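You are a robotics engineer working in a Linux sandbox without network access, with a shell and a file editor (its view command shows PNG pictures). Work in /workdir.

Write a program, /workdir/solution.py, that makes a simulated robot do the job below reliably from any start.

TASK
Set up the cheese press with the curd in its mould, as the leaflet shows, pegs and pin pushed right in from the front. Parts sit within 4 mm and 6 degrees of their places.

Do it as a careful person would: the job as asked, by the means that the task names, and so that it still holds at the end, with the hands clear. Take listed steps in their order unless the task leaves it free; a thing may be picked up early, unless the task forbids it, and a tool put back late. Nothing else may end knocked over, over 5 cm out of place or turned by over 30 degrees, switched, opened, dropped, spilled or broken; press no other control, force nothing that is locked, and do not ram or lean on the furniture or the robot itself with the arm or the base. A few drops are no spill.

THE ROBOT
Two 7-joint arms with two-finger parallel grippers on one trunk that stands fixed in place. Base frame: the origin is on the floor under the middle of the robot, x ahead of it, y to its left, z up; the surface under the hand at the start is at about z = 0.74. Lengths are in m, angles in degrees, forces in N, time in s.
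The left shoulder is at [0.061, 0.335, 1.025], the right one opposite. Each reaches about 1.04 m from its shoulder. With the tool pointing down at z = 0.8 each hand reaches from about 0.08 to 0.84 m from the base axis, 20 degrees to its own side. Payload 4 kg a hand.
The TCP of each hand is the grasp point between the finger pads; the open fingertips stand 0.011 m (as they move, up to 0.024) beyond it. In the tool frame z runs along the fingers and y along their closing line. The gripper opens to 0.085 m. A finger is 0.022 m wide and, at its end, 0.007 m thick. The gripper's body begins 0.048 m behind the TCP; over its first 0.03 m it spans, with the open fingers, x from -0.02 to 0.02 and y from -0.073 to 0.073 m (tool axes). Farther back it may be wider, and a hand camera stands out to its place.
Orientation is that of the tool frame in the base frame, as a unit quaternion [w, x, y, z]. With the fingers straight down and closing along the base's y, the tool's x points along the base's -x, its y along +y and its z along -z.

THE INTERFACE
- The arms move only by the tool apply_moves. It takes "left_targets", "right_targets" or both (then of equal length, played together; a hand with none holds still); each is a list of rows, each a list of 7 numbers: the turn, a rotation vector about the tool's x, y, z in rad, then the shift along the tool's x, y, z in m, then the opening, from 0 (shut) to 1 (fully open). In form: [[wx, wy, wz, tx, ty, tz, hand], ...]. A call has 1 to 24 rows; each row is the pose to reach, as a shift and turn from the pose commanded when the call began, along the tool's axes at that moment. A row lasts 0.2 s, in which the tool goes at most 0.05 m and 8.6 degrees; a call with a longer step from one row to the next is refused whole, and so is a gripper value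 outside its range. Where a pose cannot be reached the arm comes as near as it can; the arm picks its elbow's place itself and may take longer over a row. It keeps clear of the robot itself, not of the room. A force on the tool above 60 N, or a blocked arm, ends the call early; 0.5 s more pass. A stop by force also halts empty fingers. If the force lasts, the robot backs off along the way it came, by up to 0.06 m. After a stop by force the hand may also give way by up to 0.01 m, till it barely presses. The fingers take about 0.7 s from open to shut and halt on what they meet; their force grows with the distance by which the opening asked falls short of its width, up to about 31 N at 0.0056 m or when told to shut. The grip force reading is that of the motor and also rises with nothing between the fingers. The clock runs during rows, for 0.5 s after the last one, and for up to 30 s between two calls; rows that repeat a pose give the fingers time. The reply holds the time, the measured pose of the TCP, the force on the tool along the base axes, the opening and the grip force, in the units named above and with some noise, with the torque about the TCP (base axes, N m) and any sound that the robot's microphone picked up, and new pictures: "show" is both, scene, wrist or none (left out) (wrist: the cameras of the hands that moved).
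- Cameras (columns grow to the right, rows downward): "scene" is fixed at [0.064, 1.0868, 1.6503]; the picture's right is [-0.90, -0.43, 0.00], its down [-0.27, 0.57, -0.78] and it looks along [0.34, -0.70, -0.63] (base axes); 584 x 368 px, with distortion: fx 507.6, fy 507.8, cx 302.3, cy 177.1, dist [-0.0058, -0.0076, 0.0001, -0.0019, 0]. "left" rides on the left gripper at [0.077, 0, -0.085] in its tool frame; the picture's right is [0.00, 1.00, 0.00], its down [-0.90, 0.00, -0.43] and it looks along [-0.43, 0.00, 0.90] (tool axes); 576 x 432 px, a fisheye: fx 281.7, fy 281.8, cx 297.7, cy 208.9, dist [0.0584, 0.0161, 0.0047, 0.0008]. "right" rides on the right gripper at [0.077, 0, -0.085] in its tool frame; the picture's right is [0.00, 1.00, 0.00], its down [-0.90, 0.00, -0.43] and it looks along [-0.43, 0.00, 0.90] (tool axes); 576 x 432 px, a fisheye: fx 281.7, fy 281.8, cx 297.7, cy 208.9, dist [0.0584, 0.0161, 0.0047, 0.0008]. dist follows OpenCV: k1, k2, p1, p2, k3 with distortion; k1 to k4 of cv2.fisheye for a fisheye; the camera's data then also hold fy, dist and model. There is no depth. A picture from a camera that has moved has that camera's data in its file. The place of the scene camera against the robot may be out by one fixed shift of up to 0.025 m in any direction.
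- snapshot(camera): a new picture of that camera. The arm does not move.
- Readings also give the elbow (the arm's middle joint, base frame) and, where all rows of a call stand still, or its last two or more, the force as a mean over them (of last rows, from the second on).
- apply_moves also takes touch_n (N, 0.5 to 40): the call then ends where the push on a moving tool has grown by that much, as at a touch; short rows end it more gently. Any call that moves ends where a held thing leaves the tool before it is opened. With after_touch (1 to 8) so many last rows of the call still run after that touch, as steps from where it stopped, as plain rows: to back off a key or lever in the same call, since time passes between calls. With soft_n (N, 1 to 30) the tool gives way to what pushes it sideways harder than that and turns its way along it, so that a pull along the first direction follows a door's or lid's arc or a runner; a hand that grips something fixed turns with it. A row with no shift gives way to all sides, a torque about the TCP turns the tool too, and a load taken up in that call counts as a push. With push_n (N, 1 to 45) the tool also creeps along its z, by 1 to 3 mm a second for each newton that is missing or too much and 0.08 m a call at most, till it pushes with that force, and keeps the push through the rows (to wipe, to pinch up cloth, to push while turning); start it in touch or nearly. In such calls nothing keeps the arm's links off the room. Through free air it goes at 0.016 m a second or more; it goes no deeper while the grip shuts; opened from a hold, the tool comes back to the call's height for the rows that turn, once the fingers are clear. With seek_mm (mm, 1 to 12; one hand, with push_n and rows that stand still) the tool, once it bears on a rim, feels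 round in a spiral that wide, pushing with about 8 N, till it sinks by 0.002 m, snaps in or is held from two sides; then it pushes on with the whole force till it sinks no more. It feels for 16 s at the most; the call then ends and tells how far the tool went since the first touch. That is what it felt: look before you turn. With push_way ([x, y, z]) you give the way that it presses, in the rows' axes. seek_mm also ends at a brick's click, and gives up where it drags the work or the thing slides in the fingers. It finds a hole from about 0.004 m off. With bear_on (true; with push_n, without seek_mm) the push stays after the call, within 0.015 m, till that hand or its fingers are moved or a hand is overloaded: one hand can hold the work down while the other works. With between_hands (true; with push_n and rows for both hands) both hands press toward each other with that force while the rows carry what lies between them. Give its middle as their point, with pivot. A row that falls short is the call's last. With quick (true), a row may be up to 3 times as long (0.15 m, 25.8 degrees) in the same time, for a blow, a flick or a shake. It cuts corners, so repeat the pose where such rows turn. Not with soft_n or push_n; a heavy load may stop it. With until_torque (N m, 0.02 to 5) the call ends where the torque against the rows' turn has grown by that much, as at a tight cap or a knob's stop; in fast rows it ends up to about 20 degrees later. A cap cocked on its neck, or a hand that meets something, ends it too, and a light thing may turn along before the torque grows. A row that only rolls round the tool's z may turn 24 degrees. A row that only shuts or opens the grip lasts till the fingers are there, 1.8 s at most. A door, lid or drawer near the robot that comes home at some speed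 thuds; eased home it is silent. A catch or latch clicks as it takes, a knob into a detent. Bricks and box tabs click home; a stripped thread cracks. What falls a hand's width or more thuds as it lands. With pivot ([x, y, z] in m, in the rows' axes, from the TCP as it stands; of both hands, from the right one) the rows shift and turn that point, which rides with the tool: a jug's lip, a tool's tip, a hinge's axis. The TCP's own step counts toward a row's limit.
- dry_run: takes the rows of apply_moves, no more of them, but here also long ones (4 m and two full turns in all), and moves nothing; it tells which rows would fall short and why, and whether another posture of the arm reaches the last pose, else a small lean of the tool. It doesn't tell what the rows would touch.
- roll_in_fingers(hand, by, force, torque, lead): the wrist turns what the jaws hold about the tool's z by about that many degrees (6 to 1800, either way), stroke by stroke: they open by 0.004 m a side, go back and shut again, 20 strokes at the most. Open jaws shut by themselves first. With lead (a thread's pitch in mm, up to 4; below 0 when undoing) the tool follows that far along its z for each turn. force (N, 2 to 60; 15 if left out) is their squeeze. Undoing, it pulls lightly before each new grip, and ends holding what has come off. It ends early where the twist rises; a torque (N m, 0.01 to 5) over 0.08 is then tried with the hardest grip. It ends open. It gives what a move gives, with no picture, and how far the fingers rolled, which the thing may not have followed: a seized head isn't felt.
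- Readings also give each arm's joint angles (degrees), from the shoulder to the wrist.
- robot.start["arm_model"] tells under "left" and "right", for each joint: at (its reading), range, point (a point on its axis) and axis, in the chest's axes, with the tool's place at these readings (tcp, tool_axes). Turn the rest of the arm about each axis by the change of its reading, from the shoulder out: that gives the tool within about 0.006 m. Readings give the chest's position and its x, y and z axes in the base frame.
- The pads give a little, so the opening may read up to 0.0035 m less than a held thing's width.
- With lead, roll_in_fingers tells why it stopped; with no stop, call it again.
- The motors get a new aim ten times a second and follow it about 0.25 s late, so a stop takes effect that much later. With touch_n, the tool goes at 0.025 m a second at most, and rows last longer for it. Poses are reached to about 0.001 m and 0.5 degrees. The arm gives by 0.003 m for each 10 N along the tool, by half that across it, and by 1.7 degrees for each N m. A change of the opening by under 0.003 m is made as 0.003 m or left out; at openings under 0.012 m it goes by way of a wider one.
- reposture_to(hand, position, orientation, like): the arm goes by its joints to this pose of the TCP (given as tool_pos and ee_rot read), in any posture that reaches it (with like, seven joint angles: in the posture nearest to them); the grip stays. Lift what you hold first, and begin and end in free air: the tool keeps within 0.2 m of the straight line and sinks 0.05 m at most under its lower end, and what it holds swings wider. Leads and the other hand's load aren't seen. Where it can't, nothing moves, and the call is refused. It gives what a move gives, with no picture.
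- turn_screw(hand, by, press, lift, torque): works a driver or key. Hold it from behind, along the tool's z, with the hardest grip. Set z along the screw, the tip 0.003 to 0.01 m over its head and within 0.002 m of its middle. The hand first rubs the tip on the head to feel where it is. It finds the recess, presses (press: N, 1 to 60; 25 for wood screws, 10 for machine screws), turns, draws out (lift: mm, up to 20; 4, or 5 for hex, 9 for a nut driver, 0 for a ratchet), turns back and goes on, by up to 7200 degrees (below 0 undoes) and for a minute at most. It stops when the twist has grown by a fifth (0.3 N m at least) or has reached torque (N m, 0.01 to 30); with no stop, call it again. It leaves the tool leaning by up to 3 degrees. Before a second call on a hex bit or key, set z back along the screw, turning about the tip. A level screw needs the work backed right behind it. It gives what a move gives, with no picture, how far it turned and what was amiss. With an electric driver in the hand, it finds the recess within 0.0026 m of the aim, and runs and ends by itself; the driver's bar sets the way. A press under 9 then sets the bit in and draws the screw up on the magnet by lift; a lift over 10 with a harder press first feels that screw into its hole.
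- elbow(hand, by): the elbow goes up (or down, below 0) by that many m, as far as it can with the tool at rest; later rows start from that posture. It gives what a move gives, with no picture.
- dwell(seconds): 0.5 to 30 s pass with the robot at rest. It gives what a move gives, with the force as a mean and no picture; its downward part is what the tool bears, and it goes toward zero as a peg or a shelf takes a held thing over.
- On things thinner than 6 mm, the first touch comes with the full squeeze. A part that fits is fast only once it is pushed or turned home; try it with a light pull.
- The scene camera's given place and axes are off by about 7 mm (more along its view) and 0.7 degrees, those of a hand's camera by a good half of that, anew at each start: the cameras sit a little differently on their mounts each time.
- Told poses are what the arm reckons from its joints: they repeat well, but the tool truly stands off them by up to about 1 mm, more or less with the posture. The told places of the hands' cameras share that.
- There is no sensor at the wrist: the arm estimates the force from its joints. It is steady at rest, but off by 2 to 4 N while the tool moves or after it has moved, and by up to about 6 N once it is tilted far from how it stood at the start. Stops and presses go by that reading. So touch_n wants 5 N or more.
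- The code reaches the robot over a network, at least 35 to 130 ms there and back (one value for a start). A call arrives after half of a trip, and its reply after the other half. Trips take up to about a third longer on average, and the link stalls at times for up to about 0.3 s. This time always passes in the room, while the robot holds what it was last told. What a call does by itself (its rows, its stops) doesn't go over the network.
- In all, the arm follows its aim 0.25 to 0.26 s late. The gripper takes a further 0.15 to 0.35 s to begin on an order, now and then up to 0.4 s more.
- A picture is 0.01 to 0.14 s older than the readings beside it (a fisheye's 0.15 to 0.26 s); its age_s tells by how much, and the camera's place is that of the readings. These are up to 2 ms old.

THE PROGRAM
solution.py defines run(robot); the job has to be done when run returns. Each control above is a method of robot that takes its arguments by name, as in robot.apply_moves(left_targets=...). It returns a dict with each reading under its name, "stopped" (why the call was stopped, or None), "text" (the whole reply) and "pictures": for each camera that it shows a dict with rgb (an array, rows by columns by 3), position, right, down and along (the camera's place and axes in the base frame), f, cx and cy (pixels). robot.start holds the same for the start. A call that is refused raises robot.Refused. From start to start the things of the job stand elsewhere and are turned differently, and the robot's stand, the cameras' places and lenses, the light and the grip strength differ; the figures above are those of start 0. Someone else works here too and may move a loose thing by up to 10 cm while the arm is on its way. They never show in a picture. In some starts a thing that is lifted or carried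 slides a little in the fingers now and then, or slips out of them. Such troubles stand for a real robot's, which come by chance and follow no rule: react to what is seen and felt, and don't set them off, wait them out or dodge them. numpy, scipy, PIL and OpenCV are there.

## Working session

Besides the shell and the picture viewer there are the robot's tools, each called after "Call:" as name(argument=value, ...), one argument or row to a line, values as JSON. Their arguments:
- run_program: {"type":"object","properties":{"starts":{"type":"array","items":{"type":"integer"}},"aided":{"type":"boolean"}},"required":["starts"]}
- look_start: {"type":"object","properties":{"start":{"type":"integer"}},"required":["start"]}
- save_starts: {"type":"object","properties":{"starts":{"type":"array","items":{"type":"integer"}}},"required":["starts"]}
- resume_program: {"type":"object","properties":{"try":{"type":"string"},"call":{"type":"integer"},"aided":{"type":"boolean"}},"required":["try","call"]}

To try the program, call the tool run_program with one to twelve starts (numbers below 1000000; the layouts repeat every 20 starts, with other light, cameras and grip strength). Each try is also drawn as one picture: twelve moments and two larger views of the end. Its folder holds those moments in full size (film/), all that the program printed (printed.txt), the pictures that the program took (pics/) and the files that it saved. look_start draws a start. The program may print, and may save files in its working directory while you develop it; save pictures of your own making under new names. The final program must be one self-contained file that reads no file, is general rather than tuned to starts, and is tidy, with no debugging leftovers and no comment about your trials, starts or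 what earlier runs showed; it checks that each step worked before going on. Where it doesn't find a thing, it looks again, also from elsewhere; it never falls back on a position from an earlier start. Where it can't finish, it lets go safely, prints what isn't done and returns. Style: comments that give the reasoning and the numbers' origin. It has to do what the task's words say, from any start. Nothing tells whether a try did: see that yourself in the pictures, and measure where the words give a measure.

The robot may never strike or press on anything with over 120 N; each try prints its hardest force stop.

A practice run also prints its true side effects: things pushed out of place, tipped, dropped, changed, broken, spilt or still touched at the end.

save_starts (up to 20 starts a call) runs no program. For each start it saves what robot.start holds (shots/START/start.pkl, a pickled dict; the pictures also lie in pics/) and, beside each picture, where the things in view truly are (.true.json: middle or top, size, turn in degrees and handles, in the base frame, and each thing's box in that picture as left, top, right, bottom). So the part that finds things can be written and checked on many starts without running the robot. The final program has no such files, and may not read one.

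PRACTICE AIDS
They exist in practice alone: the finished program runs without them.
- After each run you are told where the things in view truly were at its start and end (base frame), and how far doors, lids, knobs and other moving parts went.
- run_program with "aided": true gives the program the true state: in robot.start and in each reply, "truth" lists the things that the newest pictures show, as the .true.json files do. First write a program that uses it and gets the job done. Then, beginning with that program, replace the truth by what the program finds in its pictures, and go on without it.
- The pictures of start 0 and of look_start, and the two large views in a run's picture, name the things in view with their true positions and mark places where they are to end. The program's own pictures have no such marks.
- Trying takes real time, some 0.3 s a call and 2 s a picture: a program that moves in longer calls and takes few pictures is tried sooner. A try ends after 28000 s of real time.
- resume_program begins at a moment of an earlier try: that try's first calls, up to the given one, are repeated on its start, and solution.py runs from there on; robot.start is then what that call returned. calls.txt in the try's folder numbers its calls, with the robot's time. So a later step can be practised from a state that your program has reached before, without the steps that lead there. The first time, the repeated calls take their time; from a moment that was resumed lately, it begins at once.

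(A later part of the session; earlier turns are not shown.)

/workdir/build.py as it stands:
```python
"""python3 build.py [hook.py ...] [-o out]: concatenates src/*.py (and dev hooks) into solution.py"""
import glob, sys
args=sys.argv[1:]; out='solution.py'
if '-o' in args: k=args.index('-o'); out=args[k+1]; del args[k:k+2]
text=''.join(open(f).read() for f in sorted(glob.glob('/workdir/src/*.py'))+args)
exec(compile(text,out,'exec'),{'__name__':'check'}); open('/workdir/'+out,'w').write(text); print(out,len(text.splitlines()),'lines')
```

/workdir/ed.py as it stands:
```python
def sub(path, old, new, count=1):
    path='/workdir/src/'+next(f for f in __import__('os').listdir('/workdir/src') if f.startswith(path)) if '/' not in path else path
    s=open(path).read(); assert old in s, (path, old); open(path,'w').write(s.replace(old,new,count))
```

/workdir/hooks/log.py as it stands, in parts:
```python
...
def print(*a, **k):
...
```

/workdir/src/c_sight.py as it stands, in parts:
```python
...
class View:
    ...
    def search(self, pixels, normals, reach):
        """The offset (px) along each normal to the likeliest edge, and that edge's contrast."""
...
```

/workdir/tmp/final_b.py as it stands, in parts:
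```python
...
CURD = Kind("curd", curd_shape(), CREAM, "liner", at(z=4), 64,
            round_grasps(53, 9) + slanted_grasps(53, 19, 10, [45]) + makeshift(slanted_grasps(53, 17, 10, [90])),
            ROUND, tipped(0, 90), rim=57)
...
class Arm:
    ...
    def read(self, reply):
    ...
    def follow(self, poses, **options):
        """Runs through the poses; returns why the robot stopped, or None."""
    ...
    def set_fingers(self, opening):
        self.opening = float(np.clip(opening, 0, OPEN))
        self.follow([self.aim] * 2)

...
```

Call:
resume_program(
  try="059_start153",
  call=90,
)

```text
start 153: the program ran to its end; ended at 1492 s after 608 calls; force stops 0; side effects: kaas curd is still touched; picture: runs/061_start153/film.png
truly, at the start (base frame, m): cheese press frame middle [0.518, -0.05, 0.858], turned 175.0 degrees; whey cup middle [0.262, 0.204, 0.755], turned -172.0 degrees; drip pan middle [0.327, 0.352, 0.748], turned 57.0 degrees; cheese mould middle [0.631, 0.315, 0.765], turned -90.0 degrees; mould liner middle [0.526, 0.188, 0.769], turned -151.0 degrees; curd round middle [0.368, 0.155, 0.761], turned -60.0 degrees; mould follower middle [0.434, -0.553, 0.757], turned -29.0 degrees; guide bar middle [0.355, -0.412, 0.748], turned -92.0 degrees; locking peg middle [0.517, -0.328, 0.747], turned -63.0 degrees; locking peg middle [0.426, -0.312, 0.747], turned -64.0 degrees; plunger middle [0.528, -0.443, 0.781], turned -62.0 degrees; press lever middle [0.26, -0.184, 0.772], turned -97.0 degrees; pivot pin middle [0.447, -0.447, 0.747], turned -68.0 degrees; large press weight middle [0.393, -0.239, 0.748], turned 151.0 degrees; small press weight middle [0.513, -0.609, 0.747], turned -74.0 degrees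; leaflet middle [0.743, -0.465, 0.873], turned -91.0 degrees
truly, at the end (base frame, m): cheese press frame middle [0.518, -0.05, 0.858], turned 175.0 degrees; whey cup middle [0.578, 0.004, 0.775], turned -97.0 degrees; drip pan middle [0.571, -0.073, 0.802], turned 175.0 degrees; cheese mould middle [0.57, -0.088, 0.823], turned 115.0 degrees; mould liner middle [0.57, -0.087, 0.831], turned -169.0 degrees; curd round middle [0.359, -0.52, 1.103], turned -61.0 degrees; mould follower middle [0.434, -0.553, 0.757], turned -29.0 degrees; guide bar middle [0.355, -0.412, 0.748], turned -92.0 degrees; locking peg middle [0.517, -0.328, 0.747], turned -63.0 degrees; locking peg middle [0.426, -0.312, 0.747], turned -64.0 degrees; plunger middle [0.528, -0.443, 0.781], turned -62.0 degrees; press lever middle [0.26, -0.184, 0.772], turned -97.0 degrees; pivot pin middle [0.447, -0.447, 0.747], turned -68.0 degrees; large press weight middle [0.393, -0.239, 0.748], turned 151.0 degrees; small press weight middle [0.513, -0.609, 0.747], turned -74.0 degrees; curd saucer middle [0.368, 0.156, 0.744], turned -60.0 degrees
SPOILT the press is no longer where it was. the curd slipped. the curd is nowhere to be seen. UNWINDr[-163.  -12. -114.]>[-24.   5.  10.] the curd is nowhere to be seen. the curd is nowhere to be seen. UNWINDr[-164.  -11. -117.]>[-26.   5.   7.] the curd is nowhere to be seen. the curd is nowhere to be seen. UNWINDr[-165.  -12. -117.]>[-26.   5.   8.] the curd is nowhere to be seen. the curd is nowhere to be seen. 
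[end call 698 1458s]
```

```bash
cd /workdir; cut -c1-420 runs/061_start153/story.txt; python3 build.py
```

```text
[mould c90 L0] l0 SPOILT Trying again: the press is no longer where it was.
in:0.2 seen(-0.4 -0.1 0 0 0 0)0.87/0.25 l0 in:0.3 seen(0.1 0.2 0 -0.1 0.2 0)0.73/0.12 
[liner c155 L18] l1 in:3.5 seen(0.3 0.3 -0.3 0 0.2 0)0.70/0.86 
[curd c178 L25] r0 L27SLID(0 0 4.1 -0.1 0 0)0.32 L28hold(0 0 0 0 0 0)0.33 L29hold(0.1 0 0 0.1 0 0)0.33 L30hold(0.1 0 0 0 0 0)0.30 Trying again: the curd has slipped out of the fingers.
SEARCH@L31 Trying again: the curd is nowhere to be seen.
SEARCH@L51 UNWINDr[-163.  -12. -114.]>[-24.   5.  10.] Trying again: the curd is nowhere to be seen.
SEARCH@L71 Trying again: the curd is nowhere to be seen.
SEARCH@L91 UNWINDr[-164.  -11. -117.]>[-26.   5.   7.] Trying again: the curd is nowhere to be seen.
SEARCH@L111 Trying again: the curd is nowhere to be seen.
SEARCH@L131 UNWINDr[-165.  -12. -117.]>[-26.   5.   8.] Trying again: the curd is nowhere to be seen.
SEARCH@L151 Trying again: the curd is nowhere to be seen.

[end call 698 1458s]
solution.py 2036 lines
```

```bash
cd /workdir; export OMP_NUM_THREADS=1 OPENBLAS_NUM_THREADS=1 PYTHONPATH=$PYTHONPATH:/workdir:/workdir/tmp; grep -E "^(18[5-9]|19[0-9]|20[0-9]|21[0-2]) " runs/061_start153/trace.txt | cut -c1-190; tail -2 runs/061_start153/trace.txt | cut -c1-200; python3 lg.py 061_start153 25 26 27 28 29 30
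```

```text
185 t=375 r _afollow<travel<hover<gripping 1 [0. 0. 0.]  pos [367.4 156.3 817.7] F [-0.7, -1.3, -2.1] w 68.8 g 0.0  
186 t=377 r _afollow<look<_look<look 3 [0. 0. 0.] {'show': 'wrist'} pos [367.4 156.3 817.7] F [-0.5, -1.3, -2.1] w 68.8 g 0.1  
187 t=378 r _afollow<move<gripping<__enter__ 1 [-0.1  1.1  0.6]  pos [367.8 155.1 816.7] F [-0.1, -0.9, -1.8] w 68.8 g 0.0  
188 t=381 r _afollow<move<gripping<__enter__ 12 [ 0.  0. 45.] {'touch_n': 7.0} pos [366.5 155.  772.4] F [0.5, -1.3, 0.5] w 68.8 g 0.1  
189 t=382 r _afollow<look<_look<gripping 3 [0. 0. 0.] {'show': 'wrist'} pos [366.6 155.  772.6] F [0.6, -1.5, 0.5] w 68.8 g 0.1  
190 t=383 r _afollow<move<gripping<__enter__ 1 [ 0.5 -0.1  0.5]  pos [368.6 156.1 771.9] F [-1.1, -1.8, -0.4] w 68.8 g 0.1  
191 t=384 r _afollow<set_fingers<grip<gripping 2 [0. 0. 0.]  pos [368.4 155.9 771.7] F [-1.1, -2.0, -0.1] w 56.0 g 0.1  
192 t=386 r _afollow<set_fingers<grip<gripping 2 [0. 0. 0.]  pos [368.4 155.9 772.1] F [-0.4, -1.5, 0.7] w 49.3 g 2.1  
193 t=386 r _afollow<set_fingers<grip<gripping 2 [0. 0. 0.]  pos [367.6 155.2 772.7] F [-1.4, -2.3, 0.7] w 44.5 g 20.8 stopped in row 2 (right hand): the held thing left the tool; the comman
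194 t=389 r _afollow<move<withdraw<gripping 8 [ -0.4   0.2 -44.4]  pos [368.1 155.1 817.4] F [1.2, 0.0, -3.2] w 49.3 g 0.8  
195 t=390 r _afollow<look<_look<take 3 [0. 0. 0.] {'show': 'wrist'} pos [368.1 155.  816.9] F [1.1, -0.2, -3.4] w 49.3 g 1.4  
197 t=395 r _afollow<travel<bring<_spoil 21 [ 201.6  241.9 -100.7]  pos [570.7 -87.4 915.8] F [-1.8, -2.3, -0.5] w 49.3 g 0.6  
198 t=396 r _afollow<look<_look<look 3 [0. 0. 0.] {'show': 'wrist'} pos [570.6 -87.3 916.2] F [-1.6, -2.1, -0.8] w 49.3 g 0.5  
199 t=398 r _afollow<move<line_up<slide_in 1 [ 0.5 -0.3 12.5]  pos [570.5 -85.6 903.8] F [0.0, -3.6, -2.1] w 49.3 g 0.9  
200 t=399 r _afollow<look<_look<look 3 [0. 0. 0.] {'show': 'wrist'} pos [570.4 -85.9 903.9] F [0.1, -3.8, -2.3] w 49.3 g 0.3  
201 t=400 r _afollow<move<line_up<slide_in 1 [ 0.1  0.7 -0. ]  pos [571.3 -86.7 903.5] F [-0.1, -2.6, -1.9] w 49.3 g 0.5  
202 t=403 r _afollow<move<slide_in<_dinsert 11 [ 0.2  0.  20.6] {'touch_n': 7.0} pos [570.6 -86.9 883.3] F [-0.2, -3.1, -0.5] w 49.3 g 0.5  
203 t=404 r _afollow<look<_look<look 3 [0. 0. 0.] {'show': 'wrist'} pos [570.7 -86.8 883.5] F [-0.3, -3.0, -0.5] w 49.3 g 0.8  
204 t=406 r _afollow<move<withdraw<put 6 [ -0.3  -0.1 -32.2]  pos [570.8 -86.8 915.7] F [0.4, -1.5, -3.1] w 49.3 g 0.7  
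206 t=410 r _afollow<travel<look_at<<lambda> 15 [ -55.2  -74.6 -134.4]  pos [ 491.6  -41.5 1050.8] F [-0.4, -0.3, -1.4] w 49.3 g 0.6  
207 t=411 r _afollow<look<_look<look_at 3 [0. 0. 0.] {'show': 'wrist'} pos [ 491.6  -41.5 1050.7] F [-0.2, -0.3, -1.4] w 49.3 g 0.4  
209 t=416 r _afollow<travel<look_at<<lambda> 20 [84.9 91.4 30.6]  pos [ 524.  -165.4 1051.6] F [0.3, -0.8, -3.4] w 49.3 g 0.3  
210 t=417 r _afollow<look<_look<look_at 3 [0. 0. 0.] {'show': 'wrist'} pos [ 523.9 -165.4 1051.4] F [0.3, -0.8, -3.4] w 49.3 g 0.6  
212 t=424 r _afollow<travel<look_at<<lambda> 19 [ 52.1 -20.7 122.5]  pos [551.7 -76.5 953.4] F [0.2, -2.8, -0.4] w 49.3 g 0.5  
697 t=1491 l _afollow<travel<look_round<<lambda> 17 [  1.5 372.2   5. ]  pos [ 573.6   43.7 1068.5] F [-0.9, 0.5, -0.8] w 77.1 g 0.1  
698 t=1492 l _afollow<look<_look<look_round 3 [0. 0. 0.] {'show': 'wrist'} pos [ 573.5   43.9 1068.8] F [-0.9, 0.5, -0.6] w 77.1 g 0.1  
```

View /workdir/tmp/a.png

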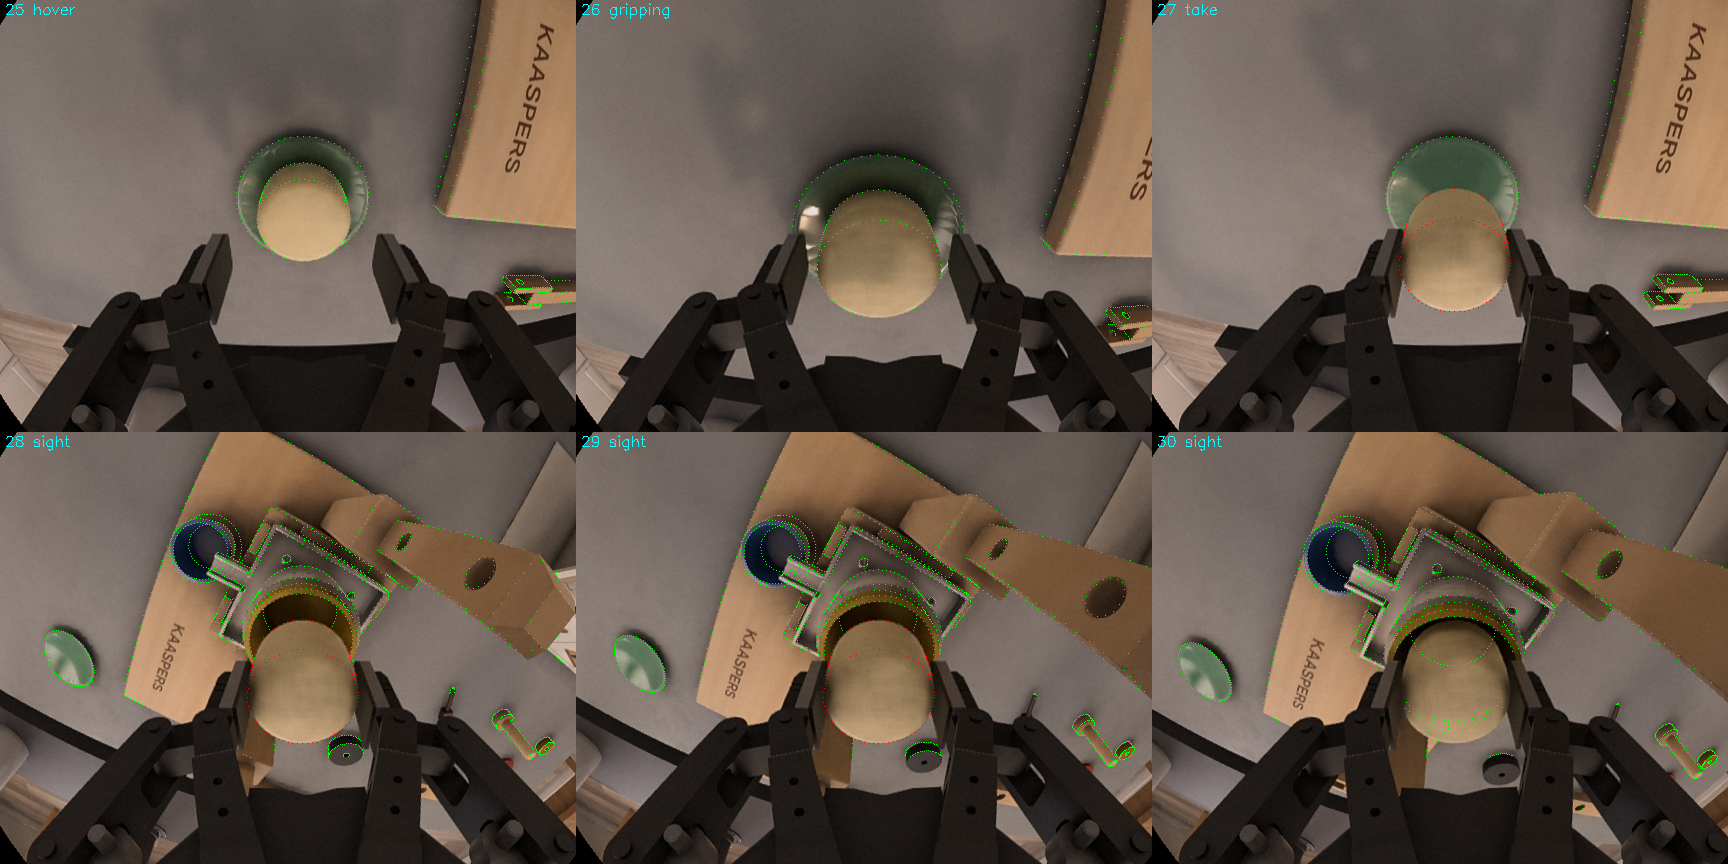

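```bash
cd /workdir; cat > tmp/t46.py <<'E'
import glob,re,numpy as np,pickle
for p in sorted(glob.glob('/workdir/runs/0[456]*/trace.txt')):
    try: st=open(p[:-9]+'story.txt').read()
    except OSError: continue
    m=re.search(r"\[curd c(\d+)",st); n=re.search(r"\[follower c(\d+)",st)
    if not m: continue
    a,b=int(m.group(1)),int(n.group(1)) if n else int(m.group(1))+60
    out=[]
    for l in open(p):
        k=int(l.split()[0]); q=re.search(r" w ([-\d.]+) g ([-\d.]+)",l)
        if a<k<=b and q and 44<float(q.group(1))<51: out.append(('|' if 'grip<' in l else '')+q.group(2)+('!' if 'left the tool' in l else ''))
    print(p[14:-10].replace('_start',':'),'S' if 'curd has slipped' in st else ' ',' '.join(out[:26]))
E
python3 tmp/t46.py
```

```text
050:82   1.4 1.5 1.5 1.4 1.7 1.7 1.7 2.5 1.6 1.6 1.3 1.1
050:83 S 2.3 2.5 1.9 1.9 0.1 0.0 0.0 0.1 0.1 0.2 2.2 1.9 1.8 1.9 2.4 2.2 2.0 1.9 1.8 1.5 1.8 2.1
050:87   2.0 1.4 1.6 1.6 0.7 1.1 1.7 0.9 1.7 1.1 0.8 1.7
050:89   2.1 1.4 1.3 1.1 1.1 0.5 1.3 1.7 1.5 1.6 1.2
050:92   2.4 1.5 1.7 1.3 1.4 1.5 1.4 1.4 1.4 1.0 1.2 1.4
050:93   2.2 1.9 2.7 1.5 2.1 1.3 2.2 1.9 1.7 2.2 1.4 2.1
051:82   1.3 1.4 1.1 0.9 1.0 0.8 0.4 1.6 0.7 0.7 1.8 1.3
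051:87   1.4 2.0 1.5 1.7 1.0 1.7 1.3 1.9 1.7 1.5 1.5 1.5
051:92 S 1.4 1.5 1.3 1.6 0.1 0.1 0.1 0.0 0.1 0.0 0.0 0.0 0.0 0.2 2.6 1.3 1.2 1.2 1.9 0.7 1.1 1.0 1.3 1.4 1.5 1.3
051:93   1.4 1.9 1.1 1.5 1.2 1.7 1.4 1.2 1.3 1.8 1.3
051:95   1.4 1.4 1.0 0.6 0.9 1.2 1.2 1.1 1.6 0.8 1.0 1.0
051:96 S 1.9 1.3 1.2 1.0 0.0 0.1 0.0 0.1 0.1 0.1 0.0 0.1 0.2 0.0 2.2! 1.2 1.0 1.1 1.0 1.3 1.4 0.9 1.0 1.0 1.1
057:101   1.0 1.6 3.0! 1.8 1.5 1.9 1.5 1.7 1.6 2.5 1.6 1.2 1.5 1.4
057:103 S 1.2 1.6 1.4 1.4 0.1 0.0 0.2 0.1 0.0 0.1 1.7 1.6 0.9 1.5 1.5 0.8 0.9 1.0 1.0 1.4
057:104   1.3 1.7 1.3 1.1 1.8 1.2 0.6 0.9 1.5 0.9 1.4 1.2 1.0 0.6
057:106 S 2.8 3.5 2.3 1.9 0.1 0.0 0.0 0.1 0.1 0.1 0.1 0.1 0.0 0.2 3.3 3.5 2.5 2.0 2.2 1.9 1.8 2.6 2.2 2.2 2.5
057:110 S 1.7 2.2 1.1 1.3 0.0 0.1 0.1 0.1 0.1 0.0 0.0 0.1 0.1 0.1 0.2 0.0 0.0 0.1 0.1 1.5 2.2 1.1 0.7 1.8 1.2 0.9
057:111   1.9 1.4 0.8 1.3 1.4 0.8 1.2 0.6 1.1 1.4 1.7
057:114 S 1.7 1.6 1.4 0.2 0.1 0.0 0.0 0.1 0.0 0.1 0.0 0.1 0.0 2.7 2.2 1.5 1.5 1.6 1.5 1.4 2.0 1.7 1.6 1.8 1.6
059:150   |2.2 |1.9 0.8 1.4 1.4 1.6 1.1 1.0 1.2 1.5 1.1
059:153   |1.8 |1.8 1.1 1.1 1.0 1.4 1.3 1.3 1.2 0.6 1.2
059:170   |1.5 |1.3 1.6 1.8 1.6 1.7 2.0 1.2 1.4 1.1 1.2
061:153 S |2.1 |20.8! 0.8 1.4 0.6 0.5 0.9 0.3 0.5 0.5 0.8 0.7 0.6 0.4 0.3 0.6 0.5 0.7 0.5 0.6 0.8 0.1 0.8 1.3 0.8 0.2
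```

```bash
cd /workdir; export OMP_NUM_THREADS=1 OPENBLAS_NUM_THREADS=1 PYTHONPATH=$PYTHONPATH:/workdir:/workdir/tmp; cat > tmp/e4.py <<'E'
from ed import sub
sub('e', '''        self.follow([self.aim] * 2)

''','''        if self.follow([self.aim] * 2):                # in a call that is cut short, they don't come to rest
            self.follow([self.aim] * 2)

    def feels_part(self):
        """Whether the fingers still feel the part that they have taken."""
        if self.held.kind is not CURD:                 # empty, they settle up to 1 mm wide of the opening asked
            return self.width > min(self.opening + 3, (self.opening + self.grasp.width) / 2)
        for _ in range(3):                             # the curd yields, but empty fingers read 0.3 N at the most
            self.set_fingers(self.opening)
            if self.squeeze > 0.35:
                return True
        return False

''')
sub('h', '''        # Empty fingers settle up to 1 mm wide of the opening asked.
        if score < 0.3 and arm.width < min(arm.opening + 3, (arm.opening + arm.grasp.width) / 2):
''','''        if score < 0.3 and not arm.feels_part():
''')
E
python3 tmp/e4.py; python3 build.py; cp solution.py tmp/final_b.py; rm -rf tmp/src_ctx11; cp -r src tmp/src_ctx11; awk 'length>120' solution.py; tail -15 solution.py
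```

```text
solution.py 2046 lines
                    self.set_down(arm)
                self.park(arm)


def run(robot):
    fitter = Fitter(robot)
    try:
        fitter.survey()
        for kind in STEPS:
            fitter.fit_part(kind)
    except Trouble as trouble:
        print(f"Stopping: {trouble}.")
    fitter.stand_clear()
    undone = [kind.name for kind in STEPS if not fitter.is_home(kind, 1)]
    print(f"Not fitted: {', '.join(undone)}." if undone else "The press is set up.")
```

Call:
run_program(
  starts=[161,163,164,166,169,171,174,175,178,179,190,193],
)

```text
start 161: the program ran to its end; ended at 1046 s after 562 calls; force stops 0; side effects: none; picture: runs/062_start161/film.png
truly, at the start (base frame, m): cheese press frame middle [0.536, 0.016, 0.858], turned -89.0 degrees; whey cup middle [0.631, 0.275, 0.755], turned -14.0 degrees; drip pan middle [0.502, 0.503, 0.748], turned -127.0 degrees; cheese mould middle [0.669, 0.382, 0.765], turned -143.0 degrees; mould liner middle [0.398, 0.308, 0.769], turned -48.0 degrees; curd round middle [0.72, 0.147, 0.757], turned 126.0 degrees; mould follower middle [0.604, -0.247, 0.757], turned -95.0 degrees; guide bar middle [0.445, -0.277, 0.748], turned 92.0 degrees; locking peg middle [0.519, -0.213, 0.747], turned -103.0 degrees; locking peg middle [0.522, -0.31, 0.747], turned -102.0 degrees; plunger middle [0.665, -0.349, 0.781], turned -56.0 degrees; press lever middle [0.335, -0.252, 0.772], turned -93.0 degrees; pivot pin middle [0.543, -0.347, 0.747], turned -89.0 degrees; large press weight middle [0.554, -0.409, 0.748], turned 25.0 degrees; small press weight middle [0.699, -0.216, 0.747], turned -124.0 degrees; curd saucer middle [0.52, 0.255, 0.744], turned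 -90.0 degrees
truly, at the end (base frame, m): cheese press frame middle [0.536, 0.017, 0.858], turned -89.0 degrees; whey cup middle [0.476, 0.071, 0.775], turned -88.0 degrees; drip pan middle [0.553, 0.072, 0.802], turned -89.0 degrees; cheese mould middle [0.569, 0.073, 0.823], turned 113.0 degrees; mould liner middle [0.569, 0.075, 0.831], turned -49.0 degrees; mould follower middle [0.569, 0.076, 0.857], turned -125.0 degrees; guide bar middle [0.568, 0.073, 0.908], turned 91.0 degrees; locking peg middle [0.561, -0.003, 0.92], turned -89.0 degrees; locking peg middle [0.558, 0.147, 0.92], turned -89.0 degrees; plunger middle [0.569, 0.073, 0.91], turned -149.0 degrees; press lever middle [0.569, 0.007, 0.981], turned -89.0 degrees; pivot pin middle [0.562, 0.147, 0.963], turned -89.0 degrees; large press weight middle [0.57, -0.124, 0.977], turned 116.0 degrees; small press weight middle [0.571, -0.124, 0.992], turned -107.0 degrees
Trying again: the guide bar isn't between the fingers.
The press is set up.

start 163: the program ran to its end; ended at 940 s after 531 calls; force stops 0; side effects: none; picture: runs/062_start163/film.png
truly, at the start (base frame, m): 
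truly, at the end (base frame, m): cheese press frame middle [0.595, 0.096, 0.858], turned -92.0 degrees; whey cup middle [0.539, 0.153, 0.775], turned 128.0 degrees; drip pan middle [0.616, 0.151, 0.802], turned -92.0 degrees; cheese mould middle [0.632, 0.151, 0.823], turned -168.0 degrees; mould liner middle [0.632, 0.152, 0.831], turned -115.0 degrees; mould follower middle [0.632, 0.152, 0.857], turned 155.0 degrees; guide bar middle [0.631, 0.15, 0.908], turned -92.0 degrees; locking peg middle [0.625, 0.225, 0.92], turned -92.0 degrees; locking peg middle [0.619, 0.075, 0.92], turned -92.0 degrees; plunger middle [0.631, 0.15, 0.91], turned 121.0 degrees; press lever middle [0.627, 0.084, 0.981], turned -93.0 degrees; pivot pin middle [0.628, 0.225, 0.963], turned -92.0 degrees; large press weight middle [0.621, -0.046, 0.977], turned -7.0 degrees; small press weight middle [0.621, -0.047, 0.992], turned -23.0 degrees; curd saucer middle [0.52, 0.355, 0.744], turned -90.0 degrees
The press is set up.

start 164: the program ran to its end; ended at 1135 s after 632 calls; force stops 0; side effects: none; picture: runs/062_start164/film.png
truly, at the start (base frame, m): cheese press frame middle [0.492, -0.09, 0.858], turned -87.0 degrees; whey cup middle [0.358, 0.21, 0.755], turned -12.0 degrees; drip pan middle [0.414, 0.392, 0.748], turned -150.0 degrees; cheese mould middle [0.565, 0.337, 0.765], turned -62.0 degrees; mould liner middle [0.629, 0.213, 0.769], turned 78.0 degrees; curd round middle [0.723, 0.047, 0.757], turned -17.0 degrees; mould follower middle [0.652, -0.108, 0.757], turned 75.0 degrees; guide bar middle [0.382, -0.437, 0.748], turned 91.0 degrees; locking peg middle [0.335, -0.242, 0.747], turned -102.0 degrees; locking peg middle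 [0.499, -0.32, 0.747], turned -115.0 degrees; plunger middle [0.562, -0.317, 0.781], turned -77.0 degrees; press lever middle [0.315, -0.051, 0.772], turned 104.0 degrees; pivot pin middle [0.487, -0.435, 0.747], turned -114.0 degrees; large press weight middle [0.659, -0.43, 0.748], turned -135.0 degrees; small press weight middle [0.59, -0.574, 0.747], turned 35.0 degrees; curd saucer middle [0.47, 0.205, 0.744], turned -90.0 degrees
truly, at the end (base frame, m): cheese press frame middle [0.492, -0.09, 0.858], turned -87.0 degrees; whey cup middle [0.43, -0.038, 0.775], turned -9.0 degrees; drip pan middle [0.507, -0.034, 0.802], turned -87.0 degrees; cheese mould middle [0.522, -0.031, 0.823], turned -104.0 degrees; mould liner middle [0.522, -0.03, 0.831], turned 81.0 degrees; mould follower middle [0.523, -0.031, 0.857], turned 49.0 degrees; guide bar middle [0.522, -0.033, 0.908], turned 93.0 degrees; locking peg middle [0.517, -0.109, 0.92], turned -87.0 degrees; locking peg middle [0.509, 0.041, 0.92], turned -87.0 degrees; plunger middle [0.523, -0.033, 0.91], turned 66.0 degrees; press lever middle [0.526, -0.098, 0.981], turned -87.0 degrees; pivot pin middle [0.513, 0.041, 0.962], turned -87.0 degrees; large press weight middle [0.534, -0.228, 0.977], turned 169.0 degrees; small press weight middle [0.533, -0.229, 0.992], turned -12.0 degrees
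Trying again: the left hand can't hold the press down.
Trying again: the right arm was stopped on its way: stopped in row 5 (right hand): the held thing left the tool; the commanded pose is now the measured one.
Trying again: the small weight has slipped out of the fingers.
The press is set up.

start 166: the program ran to its end; ended at 938 s after 517 calls; force stops 0; side effects: none; picture: runs/062_start166/film.png
truly, at the start (base frame, m): cheese press frame middle [0.48, 0.103, 0.858], turned -91.0 degrees; whey cup middle [0.352, 0.329, 0.755], turned 164.0 degrees; drip pan middle [0.448, 0.548, 0.748], turned -15.0 degrees; cheese mould middle [0.61, 0.481, 0.765], turned 98.0 degrees; mould liner middle [0.737, 0.275, 0.769], turned 119.0 degrees; curd round middle [0.725, 0.165, 0.757], turned 80.0 degrees; mould follower middle [0.622, -0.363, 0.757], turned 2.0 degrees; guide bar middle [0.35, -0.288, 0.748], turned 47.0 degrees; locking peg middle [0.579, -0.101, 0.747], turned -53.0 degrees; locking peg middle [0.454, -0.165, 0.747], turned -96.0 degrees; plunger middle [0.511, -0.24, 0.781], turned -82.0 degrees; press lever middle [0.341, 0.11, 0.772], turned -87.0 degrees; pivot pin middle [0.608, -0.259, 0.747], turned -86.0 degrees; large press weight middle [0.479, -0.366, 0.748], turned 155.0 degrees; small press weight middle [0.663, -0.076, 0.747], turned 32.0 degrees; curd saucer middle [0.47, 0.355, 0.744], turned -90.0 degrees
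truly, at the end (base frame, m): cheese press frame middle [0.481, 0.103, 0.858], turned -91.0 degrees; whey cup middle [0.422, 0.159, 0.775], turned 133.0 degrees; drip pan middle [0.499, 0.159, 0.802], turned -91.0 degrees; cheese mould middle [0.514, 0.158, 0.823], turned -8.0 degrees; mould liner middle [0.513, 0.159, 0.831], turned 134.0 degrees; mould follower middle [0.514, 0.159, 0.857], turned 16.0 degrees; guide bar middle [0.515, 0.157, 0.908], turned -91.0 degrees; locking peg middle [0.504, 0.083, 0.92], turned -91.0 degrees; locking peg middle [0.507, 0.233, 0.92], turned -91.0 degrees; plunger middle [0.515, 0.158, 0.91], turned 1.0 degrees; press lever middle [0.513, 0.092, 0.981], turned -91.0 degrees; pivot pin middle [0.511, 0.232, 0.962], turned -91.0 degrees; large press weight middle [0.511, -0.038, 0.977], turned 65.0 degrees; small press weight middle [0.511, -0.039, 0.992], turned 32.0 degrees; curd saucer middle [0.47, 0.355, 0.744], turned -90.0 degrees
The press is set up.

start 169: the program ran to its end; ended at 1012 s after 570 calls; force stops 0; side effects: none; picture: runs/062_start169/film.png
truly, at the start (base frame, m): 
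truly, at the end (base frame, m): cheese press frame middle [0.509, 0.069, 0.858], turned 1.0 degrees; whey cup middle [0.455, 0.009, 0.775], turned 55.0 degrees; drip pan middle [0.454, 0.086, 0.802], turned 1.0 degrees; cheese mould middle [0.454, 0.101, 0.823], turned 44.0 degrees; mould liner middle [0.455, 0.102, 0.831], turned 170.0 degrees; mould follower middle [0.453, 0.102, 0.857], turned 178.0 degrees; guide bar middle [0.453, 0.102, 0.908], turned -179.0 degrees; locking peg middle [0.379, 0.092, 0.92], turned 1.0 degrees; locking peg middle [0.529, 0.094, 0.92], turned 1.0 degrees; plunger middle [0.453, 0.103, 0.91], turned 109.0 degrees; press lever middle [0.519, 0.102, 0.981], turned 0.0 degrees; pivot pin middle [0.379, 0.096, 0.962], turned 1.0 degrees; large press weight middle [0.65, 0.103, 0.977], turned -173.0 degrees; small press weight middle [0.65, 0.102, 0.992], turned 85.0 degrees; curd saucer middle [0.47, 0.305, 0.744], turned -90.0 degrees
Trying again: the guide bar is no longer where it was.
The press is set up.

start 171: the program ran to its end; ended at 1454 s after 784 calls; force stops 0; side effects: none; picture: runs/062_start171/film.png
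truly, at the start (base frame, m): 
truly, at the end (base frame, m): cheese press frame middle [0.512, 0.114, 0.858], turned -94.0 degrees; whey cup middle [0.456, 0.173, 0.775], turned -81.0 degrees; drip pan middle [0.534, 0.167, 0.802], turned -94.0 degrees; cheese mould middle [0.548, 0.166, 0.823], turned 56.0 degrees; mould liner middle [0.549, 0.166, 0.831], turned 122.0 degrees; mould follower middle [0.548, 0.167, 0.857], turned 16.0 degrees; guide bar middle [0.548, 0.166, 0.908], turned 86.0 degrees; locking peg middle [0.534, 0.092, 0.92], turned -94.0 degrees; locking peg middle [0.545, 0.242, 0.92], turned -94.0 degrees; plunger middle [0.549, 0.167, 0.91], turned 149.0 degrees; press lever middle [0.54, 0.101, 0.981], turned -95.0 degrees; pivot pin middle [0.547, 0.241, 0.962], turned -94.0 degrees; large press weight middle [0.528, -0.029, 0.977], turned -27.0 degrees; small press weight middle [0.529, -0.03, 0.992], turned 145.0 degrees; curd saucer middle [0.528, 0.351, 0.744], turned -83.0 degrees
The press is set up.

start 174: the program ran to its end; ended at 999 s after 564 calls; force stops 0; side effects: none; picture: runs/062_start174/film.png
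truly, at the start (base frame, m): 
truly, at the end (base frame, m): cheese press frame middle [0.541, -0.01, 0.858], turned -91.0 degrees; whey cup middle [0.483, 0.047, 0.775], turned -120.0 degrees; drip pan middle [0.561, 0.044, 0.802], turned -91.0 degrees; cheese mould middle [0.576, 0.044, 0.823], turned -96.0 degrees; mould liner middle [0.577, 0.043, 0.831], turned -88.0 degrees; mould follower middle [0.577, 0.043, 0.857], turned 112.0 degrees; guide bar middle [0.575, 0.043, 0.908], turned -91.0 degrees; locking peg middle [0.568, 0.119, 0.92], turned -91.0 degrees; locking peg middle [0.564, -0.031, 0.92], turned -92.0 degrees; plunger middle [0.576, 0.043, 0.91], turned 129.0 degrees; press lever middle [0.573, -0.022, 0.981], turned -91.0 degrees; pivot pin middle [0.572, 0.119, 0.963], turned -91.0 degrees; large press weight middle [0.57, -0.153, 0.977], turned 168.0 degrees; small press weight middle [0.57, -0.153, 0.992], turned -121.0 degrees
Trying again: the liner isn't between the fingers.
Trying again: the small weight has slipped out of the fingers.
The press is set up.

start 175: the program ran to its end; ended at 621 s after 331 calls; force stops 3, the hardest at 81 N; side effects: kaas guide is still touched; picture: runs/062_start175/film.png
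truly, at the start (base frame, m): cheese press frame middle [0.439, 0.007, 0.858], turned -89.0 degrees; whey cup middle [0.316, 0.254, 0.755], turned -35.0 degrees; drip pan middle [0.306, 0.496, 0.748], turned -155.0 degrees; cheese mould middle [0.542, 0.373, 0.765], turned -1.0 degrees; mould liner middle [0.74, 0.103, 0.769], turned -45.0 degrees; curd round middle [0.445, 0.501, 0.757], turned 157.0 degrees; mould follower middle [0.526, -0.215, 0.757], turned 37.0 degrees; guide bar middle [0.296, -0.39, 0.748], turned 113.0 degrees; locking peg middle [0.423, -0.203, 0.747], turned -83.0 degrees; locking peg middle [0.42, -0.249, 0.747], turned -95.0 degrees; plunger middle [0.545, -0.352, 0.781], turned -66.0 degrees; press lever middle [0.264, 0.021, 0.772], turned -96.0 degrees; pivot pin middle [0.431, -0.348, 0.747], turned -106.0 degrees; large press weight middle [0.338, -0.222, 0.748], turned 105.0 degrees; small press weight middle [0.607, -0.233, 0.747], turned 25.0 degrees; curd saucer middle [0.42, 0.255, 0.744], turned -90.0 degrees
truly, at the end (base frame, m): cheese press frame middle [0.616, -0.468, 0.87], turned 14.0 degrees; whey cup middle [0.581, -0.537, 0.783], turned 69.0 degrees; drip pan middle [0.563, -0.464, 0.81], turned 14.0 degrees; cheese mould middle [0.558, -0.453, 0.831], turned -2.0 degrees; mould liner middle [0.557, -0.454, 0.839], turned 165.0 degrees; curd round middle [0.558, -0.456, 0.831], turned -98.0 degrees; mould follower middle [0.556, -0.456, 0.865], turned 171.0 degrees; guide bar middle [0.55, -0.451, 0.928], turned -166.0 degrees; locking peg middle [0.423, -0.203, 0.747], turned -83.0 degrees; locking peg middle [0.42, -0.249, 0.747], turned -95.0 degrees; plunger middle [0.68, -0.371, 0.752], turned -180.0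 degrees; press lever middle [0.264, 0.021, 0.772], turned -96.0 degrees; pivot pin middle [0.431, -0.348, 0.747], turned -106.0 degrees; large press weight middle [0.338, -0.222, 0.748], turned 105.0 degrees; small press weight middle [0.607, -0.233, 0.747], turned 25.0 degrees; leaflet middle [0.824, -0.225, 0.873], turned -77.0 degrees
Trying again: the guide bar doesn't go in.
Trying again: the press is no longer where it was.
Trying again: the right arm was stopped on its way: it has met something.
Trying again: the right arm was stopped on its way: it has met something.
Trying again: the right arm was stopped on its way: it has met something.
Trying again: the right arm was stopped on its way: it has met something.
Trying again: the right arm was stopped on its way: it has met something.
Trying again: the right arm was stopped on its way: it has met something.
Trying again: the right arm was stopped on its way: it has met something.
Trying again: the right arm was stopped on its way: it has met something.
Trying again: the right arm was stopped on its way: it has met something.
Trying again: the right arm was stopped on its way: it has met something.
Trying again: the right arm was stopped on its way: it has met something.
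Trying again: the right arm was stopped on its way: it has met something.
Trying again: the right arm was stopped on its way: it has met something.
Trying again: the right arm was stopped on its way: it has met something.
Trying again: the right arm was stopped on its way: it has met something.
Trying again: the right arm was stopped on its way: it has met something.
Stopping: the guide bar couldn't be fitted.
Not fitted: guide bar, left peg, right peg, plunger, lever, pivot pin, large weight, small weight.

start 178: the program ran to its end; ended at 1223 s after 655 calls; force stops 0; side effects: none; picture: runs/062_start178/film.png
truly, at the start (base frame, m): cheese press frame middle [0.427, -0.004, 0.858], turned -88.0 degrees; whey cup middle [0.324, 0.234, 0.755], turned -118.0 degrees; drip pan middle [0.375, 0.362, 0.748], turned -88.0 degrees; cheese mould middle [0.577, 0.352, 0.765], turned 68.0 degrees; mould liner middle [0.675, 0.004, 0.769], turned -155.0 degrees; curd round middle [0.482, 0.507, 0.757], turned 124.0 degrees; mould follower middle [0.317, -0.249, 0.757], turned -179.0 degrees; guide bar middle [0.267, -0.399, 0.748], turned 81.0 degrees; locking peg middle [0.435, -0.239, 0.747], turned -76.0 degrees; locking peg middle [0.499, -0.336, 0.747], turned -88.0 degrees; plunger middle [0.577, -0.317, 0.781], turned -118.0 degrees; press lever middle [0.264, -0.025, 0.772], turned -82.0 degrees; pivot pin middle [0.446, -0.385, 0.747], turned -117.0 degrees; large press weight middle [0.501, -0.458, 0.748], turned 143.0 degrees; small press weight middle [0.562, -0.223, 0.747], turned 76.0 degrees; curd saucer middle [0.42, 0.255, 0.744], turned -90.0 degrees
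truly, at the end (base frame, m): cheese press frame middle [0.428, -0.004, 0.858], turned -88.0 degrees; whey cup middle [0.367, 0.05, 0.775], turned -116.0 degrees; drip pan middle [0.445, 0.052, 0.802], turned -89.0 degrees; cheese mould middle [0.461, 0.053, 0.823], turned -36.0 degrees; mould liner middle [0.462, 0.053, 0.831], turned -108.0 degrees; mould follower middle [0.462, 0.053, 0.857], turned -177.0 degrees; guide bar middle [0.46, 0.052, 0.908], turned -88.0 degrees; locking peg middle [0.448, 0.127, 0.92], turned -88.0 degrees; locking peg middle [0.453, -0.023, 0.92], turned -88.0 degrees; plunger middle [0.461, 0.052, 0.91], turned 89.0 degrees; press lever middle [0.46, -0.014, 0.981], turned -89.0 degrees; pivot pin middle [0.451, 0.126, 0.962], turned -89.0 degrees; large press weight middle [0.464, -0.144, 0.977], turned 130.0 degrees; small press weight middle [0.462, -0.146, 0.992], turned 32.0 degrees
Trying again: the right arm was stopped on its way: stopped in row 12 (right hand): the held thing left the tool; the commanded pose is now the measured one.
Trying again: the large weight has slipped out of the fingers.
The press is set up.

start 179: the program ran to its end; ended at 926 s after 532 calls; force stops 0; side effects: none; picture: runs/062_start179/film.png
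truly, at the start (base frame, m): 
truly, at the end (base frame, m): cheese press frame middle [0.509, 0.097, 0.858], turned -90.0 degrees; whey cup middle [0.448, 0.153, 0.775], turned 16.0 degrees; drip pan middle [0.526, 0.153, 0.802], turned -90.0 degrees; cheese mould middle [0.542, 0.153, 0.823], turned 44.0 degrees; mould liner middle [0.542, 0.152, 0.831], turned -56.0 degrees; mould follower middle [0.543, 0.153, 0.857], turned 16.0 degrees; guide bar middle [0.542, 0.153, 0.908], turned -90.0 degrees; locking peg middle [0.533, 0.077, 0.92], turned -90.0 degrees; locking peg middle [0.533, 0.228, 0.92], turned -90.0 degrees; plunger middle [0.542, 0.154, 0.91], turned -175.0 degrees; press lever middle [0.541, 0.087, 0.981], turned -90.0 degrees; pivot pin middle [0.536, 0.227, 0.962], turned -90.0 degrees; large press weight middle [0.542, -0.044, 0.977], turned 167.0 degrees; small press weight middle [0.541, -0.044, 0.992], turned 177.0 degrees; curd saucer middle [0.47, 0.355, 0.744], turned -90.0 degrees
The press is set up.

start 190: the program ran to its end; ended at 1256 s after 695 calls; force stops 0; side effects: none; picture: runs/062_start190/film.png
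truly, at the start (base frame, m): cheese press frame middle [0.602, 0.17, 0.858], turned 172.0 degrees; whey cup middle [0.315, 0.303, 0.755], turned -98.0 degrees; drip pan middle [0.434, 0.515, 0.748], turned 70.0 degrees; cheese mould middle [0.579, 0.536, 0.765], turned 1.0 degrees; mould liner middle [0.627, 0.406, 0.769], turned -92.0 degrees; curd round middle [0.454, 0.362, 0.761], turned -102.0 degrees; mould follower middle [0.371, -0.392, 0.757], turned -141.0 degrees; guide bar middle [0.359, -0.177, 0.748], turned -56.0 degrees; locking peg middle [0.57, -0.137, 0.747], turned -91.0 degrees; locking peg middle [0.526, -0.196, 0.747], turned -72.0 degrees; plunger middle [0.596, -0.231, 0.781], turned -89.0 degrees; press lever middle [0.331, 0.091, 0.772], turned -96.0 degrees; pivot pin middle [0.492, -0.277, 0.747], turned -82.0 degrees; large press weight middle [0.491, -0.058, 0.748], turned -147.0 degrees; small press weight middle [0.556, -0.403, 0.747], turned 150.0 degrees; leaflet middle [0.755, -0.248, 0.873], turned -81.0 degrees
truly, at the end (base frame, m): cheese press frame middle [0.602, 0.171, 0.858], turned 172.0 degrees; whey cup middle [0.665, 0.222, 0.775], turned -76.0 degrees; drip pan middle [0.655, 0.146, 0.802], turned 172.0 degrees; cheese mould middle [0.653, 0.131, 0.823], turned -142.0 degrees; mould liner middle [0.654, 0.131, 0.831], turned -100.0 degrees; mould follower middle [0.656, 0.131, 0.857], turned -148.0 degrees; guide bar middle [0.653, 0.13, 0.908], turned -8.0 degrees; locking peg middle [0.579, 0.15, 0.92], turned 172.0 degrees; locking peg middle [0.728, 0.128, 0.92], turned 172.0 degrees; plunger middle [0.653, 0.13, 0.91], turned -53.0 degrees; press lever middle [0.587, 0.136, 0.982], turned 173.0 degrees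; pivot pin middle [0.727, 0.126, 0.962], turned 175.0 degrees; large press weight middle [0.491, -0.058, 0.748], turned -147.0 degrees; small press weight middle [0.556, -0.403, 0.747], turned 150.0 degrees; curd saucer middle [0.454, 0.362, 0.744], turned -102.0 degrees
Trying again: the pivot pin doesn't go in.
Trying again: the fingers didn't get round the pivot pin.
Trying again: the fingers didn't get round the pivot pin.
Trying again: the fingers didn't get round the pivot pin.
Trying again: the fingers didn't get round the pivot pin.
Trying again: the fingers didn't get round the pivot pin.
Trying again: the fingers didn't get round the pivot pin.
Trying again: the fingers didn't get round the pivot pin.
Trying again: the fingers didn't get round the pivot pin.
Trying again: the fingers didn't get round the pivot pin.
Trying again: the fingers didn't get round the pivot pin.
Trying again: the fingers didn't get round the pivot pin.
Trying again: the fingers didn't get round the pivot pin.
Trying again: the fingers didn't get round the pivot pin.
Trying again: the fingers didn't get round the pivot pin.
Trying again: the fingers didn't get round the pivot pin.
Trying again: the fingers didn't get round the pivot pin.
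Stopping: the pivot pin couldn't be fitted.
Not fitted: lever, large weight, small weight.

start 193: the program ran to its end; ended at 1038 s after 586 calls; force stops 0; side effects: none; picture: runs/062_start193/film.png
truly, at the start (base frame, m): cheese press frame middle [0.518, -0.05, 0.858], turned 175.0 degrees; whey cup middle [0.262, 0.204, 0.755], turned -172.0 degrees; drip pan middle [0.327, 0.352, 0.748], turned 57.0 degrees; cheese mould middle [0.632, 0.315, 0.765], turned -90.0 degrees; mould liner middle [0.526, 0.188, 0.769], turned -151.0 degrees; curd round middle [0.368, 0.155, 0.761], turned -60.0 degrees; mould follower middle [0.434, -0.553, 0.757], turned -29.0 degrees; guide bar middle [0.355, -0.412, 0.748], turned -92.0 degrees; locking peg middle [0.516, -0.328, 0.747], turned -64.0 degrees; locking peg middle [0.426, -0.312, 0.747], turned -64.0 degrees; plunger middle [0.528, -0.443, 0.781], turned -62.0 degrees; press lever middle [0.26, -0.184, 0.772], turned -97.0 degrees; pivot pin middle [0.446, -0.447, 0.747], turned -68.0 degrees; large press weight middle [0.393, -0.239, 0.748], turned 151.0 degrees; small press weight middle [0.512, -0.609, 0.747], turned -74.0 degrees; curd saucer middle [0.368, 0.155, 0.744], turned -60.0 degrees
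truly, at the end (base frame, m): cheese press frame middle [0.518, -0.05, 0.858], turned 175.0 degrees; whey cup middle [0.579, 0.003, 0.775], turned -102.0 degrees; drip pan middle [0.571, -0.073, 0.802], turned 175.0 degrees; cheese mould middle [0.573, -0.088, 0.823], turned 129.0 degrees; mould liner middle [0.573, -0.088, 0.831], turned -144.0 degrees; mould follower middle [0.572, -0.088, 0.857], turned -19.0 degrees; guide bar middle [0.57, -0.089, 0.908], turned 175.0 degrees; locking peg middle [0.645, -0.087, 0.92], turned -146.0 degrees; locking peg middle [0.496, -0.072, 0.92], turned 175.0 degrees; plunger middle [0.571, -0.089, 0.91], turned 118.0 degrees; press lever middle [0.504, -0.083, 0.981], turned 175.0 degrees; pivot pin middle [0.645, -0.09, 0.962], turned 175.0 degrees; large press weight middle [0.375, -0.072, 0.977], turned 160.0 degrees; small press weight middle [0.375, -0.071, 0.992], turned -65.0 degrees
Trying again: the right arm was stopped on its way: stopped in row 20 (right hand): the held thing left the tool; the commanded pose is now the measured one.
Trying again: the left peg has slipped out of the fingers.
The press is set up.
```

```bash
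cd /workdir; ls runs/062_start175/pics | grep png | tail -22 | tr '\n' ' '; echo; sed -n 195,290p runs/062_start175/calls.txt | awk '{printf "%s:%s:%s ", $1,$2,substr($4,1,3)}'; echo; ls runs/062_start190/pics | grep png | tail -40 | tr '\n' ' '
```

```text
269_right.png 272_right.png 275_right.png 278_right.png 282_right.png 285_right.png 287_right.png 290_right.png 292_right.png 297_right.png 300_right.png 303_right.png 306_right.png 309_right.png 314_right.png 318_right.png 320_right.png 324_right.png 327_right.png 366_right.png 369_right.png 372_right.png 
195:376.8:app 196:377.8:app 197:379.0:app 198:380.1:app 199:381.2:app 200:382.3:app 201:386.0:app 202:387.2:app 203:388.9:app 204:391.0:app 205:392.3:app 206:394.2:app 207:394.4:dry 208:399.4:app 209:400.6:app 210:401.8:app 211:402.7:app 212:405.7:app 213:406.9:app 214:407.8:app 215:409.9:app 216:412.1:app 217:413.3:app 218:413.5:dry 219:418.5:app 220:419.3:app 221:420.5:app 222:421.6:app 223:422.8:app 224:423.8:app 225:427.4:app 226:428.6:app 227:430.2:app 228:431.2:app 229:432.4:app 230:433.4:app 231:437.0:app 232:438.2:app 233:439.9:app 234:440.7:app 235:441.9:app 236:442.8:app 237:446.5:app 238:447.7:app 239:449.2:app 240:450.0:app 241:451.2:app 242:452.2:app 243:455.8:app 244:457.0:app 245:458.6:app 246:459.4:app 247:460.6:app 248:461.6:app 249:462.8:app 250:463.8:app 251:467.4:app 252:468.6:app 253:470.5:app 254:471.7:app 255:472.4:dry 256:477.4:app 257:478.6:app 258:479.9:app 259:480.8:app 260:484.2:app 261:485.4:app 262:486.8:app 263:488.8:app 264:490.0:app 265:491.4:app 266:493.2:app 267:494.4:app 268:495.3:app 269:498.3:app 270:499.5:app 271:500.4:app 272:502.3:app 273:504.5:app 274:505.7:app 275:506.0:dry 276:511.0:app 277:512.2:app 278:513.4:app 279:514.4:app 280:515.6:app 281:516.6:app 282:521.6:app 283:523.2:app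 284:524.4:app 285:527.6:app 286:528.4:app 287:529.6:app 288:530.8:app 289:530.9:dry 290:536.7:app 
505_left.png 508_left.png 523_left.png 526_left.png 539_left.png 542_left.png 556_left.png 559_left.png 573_left.png 579_left.png 583_left.png 586_left.png 589_left.png 595_left.png 598_left.png 602_left.png 606_left.png 618_left.png 620_left.png 633_left.png 644_left.png 658_left.png 666_left.png 669_left.png 673_left.png 678_left.png 683_left.png 688_left.png 693_left.png 699_left.png 704_left.png 709_left.png 714_left.png 719_left.png 724_left.png 730_left.png 735_left.png 740_left.png 745_left.png 750_left.png 
```

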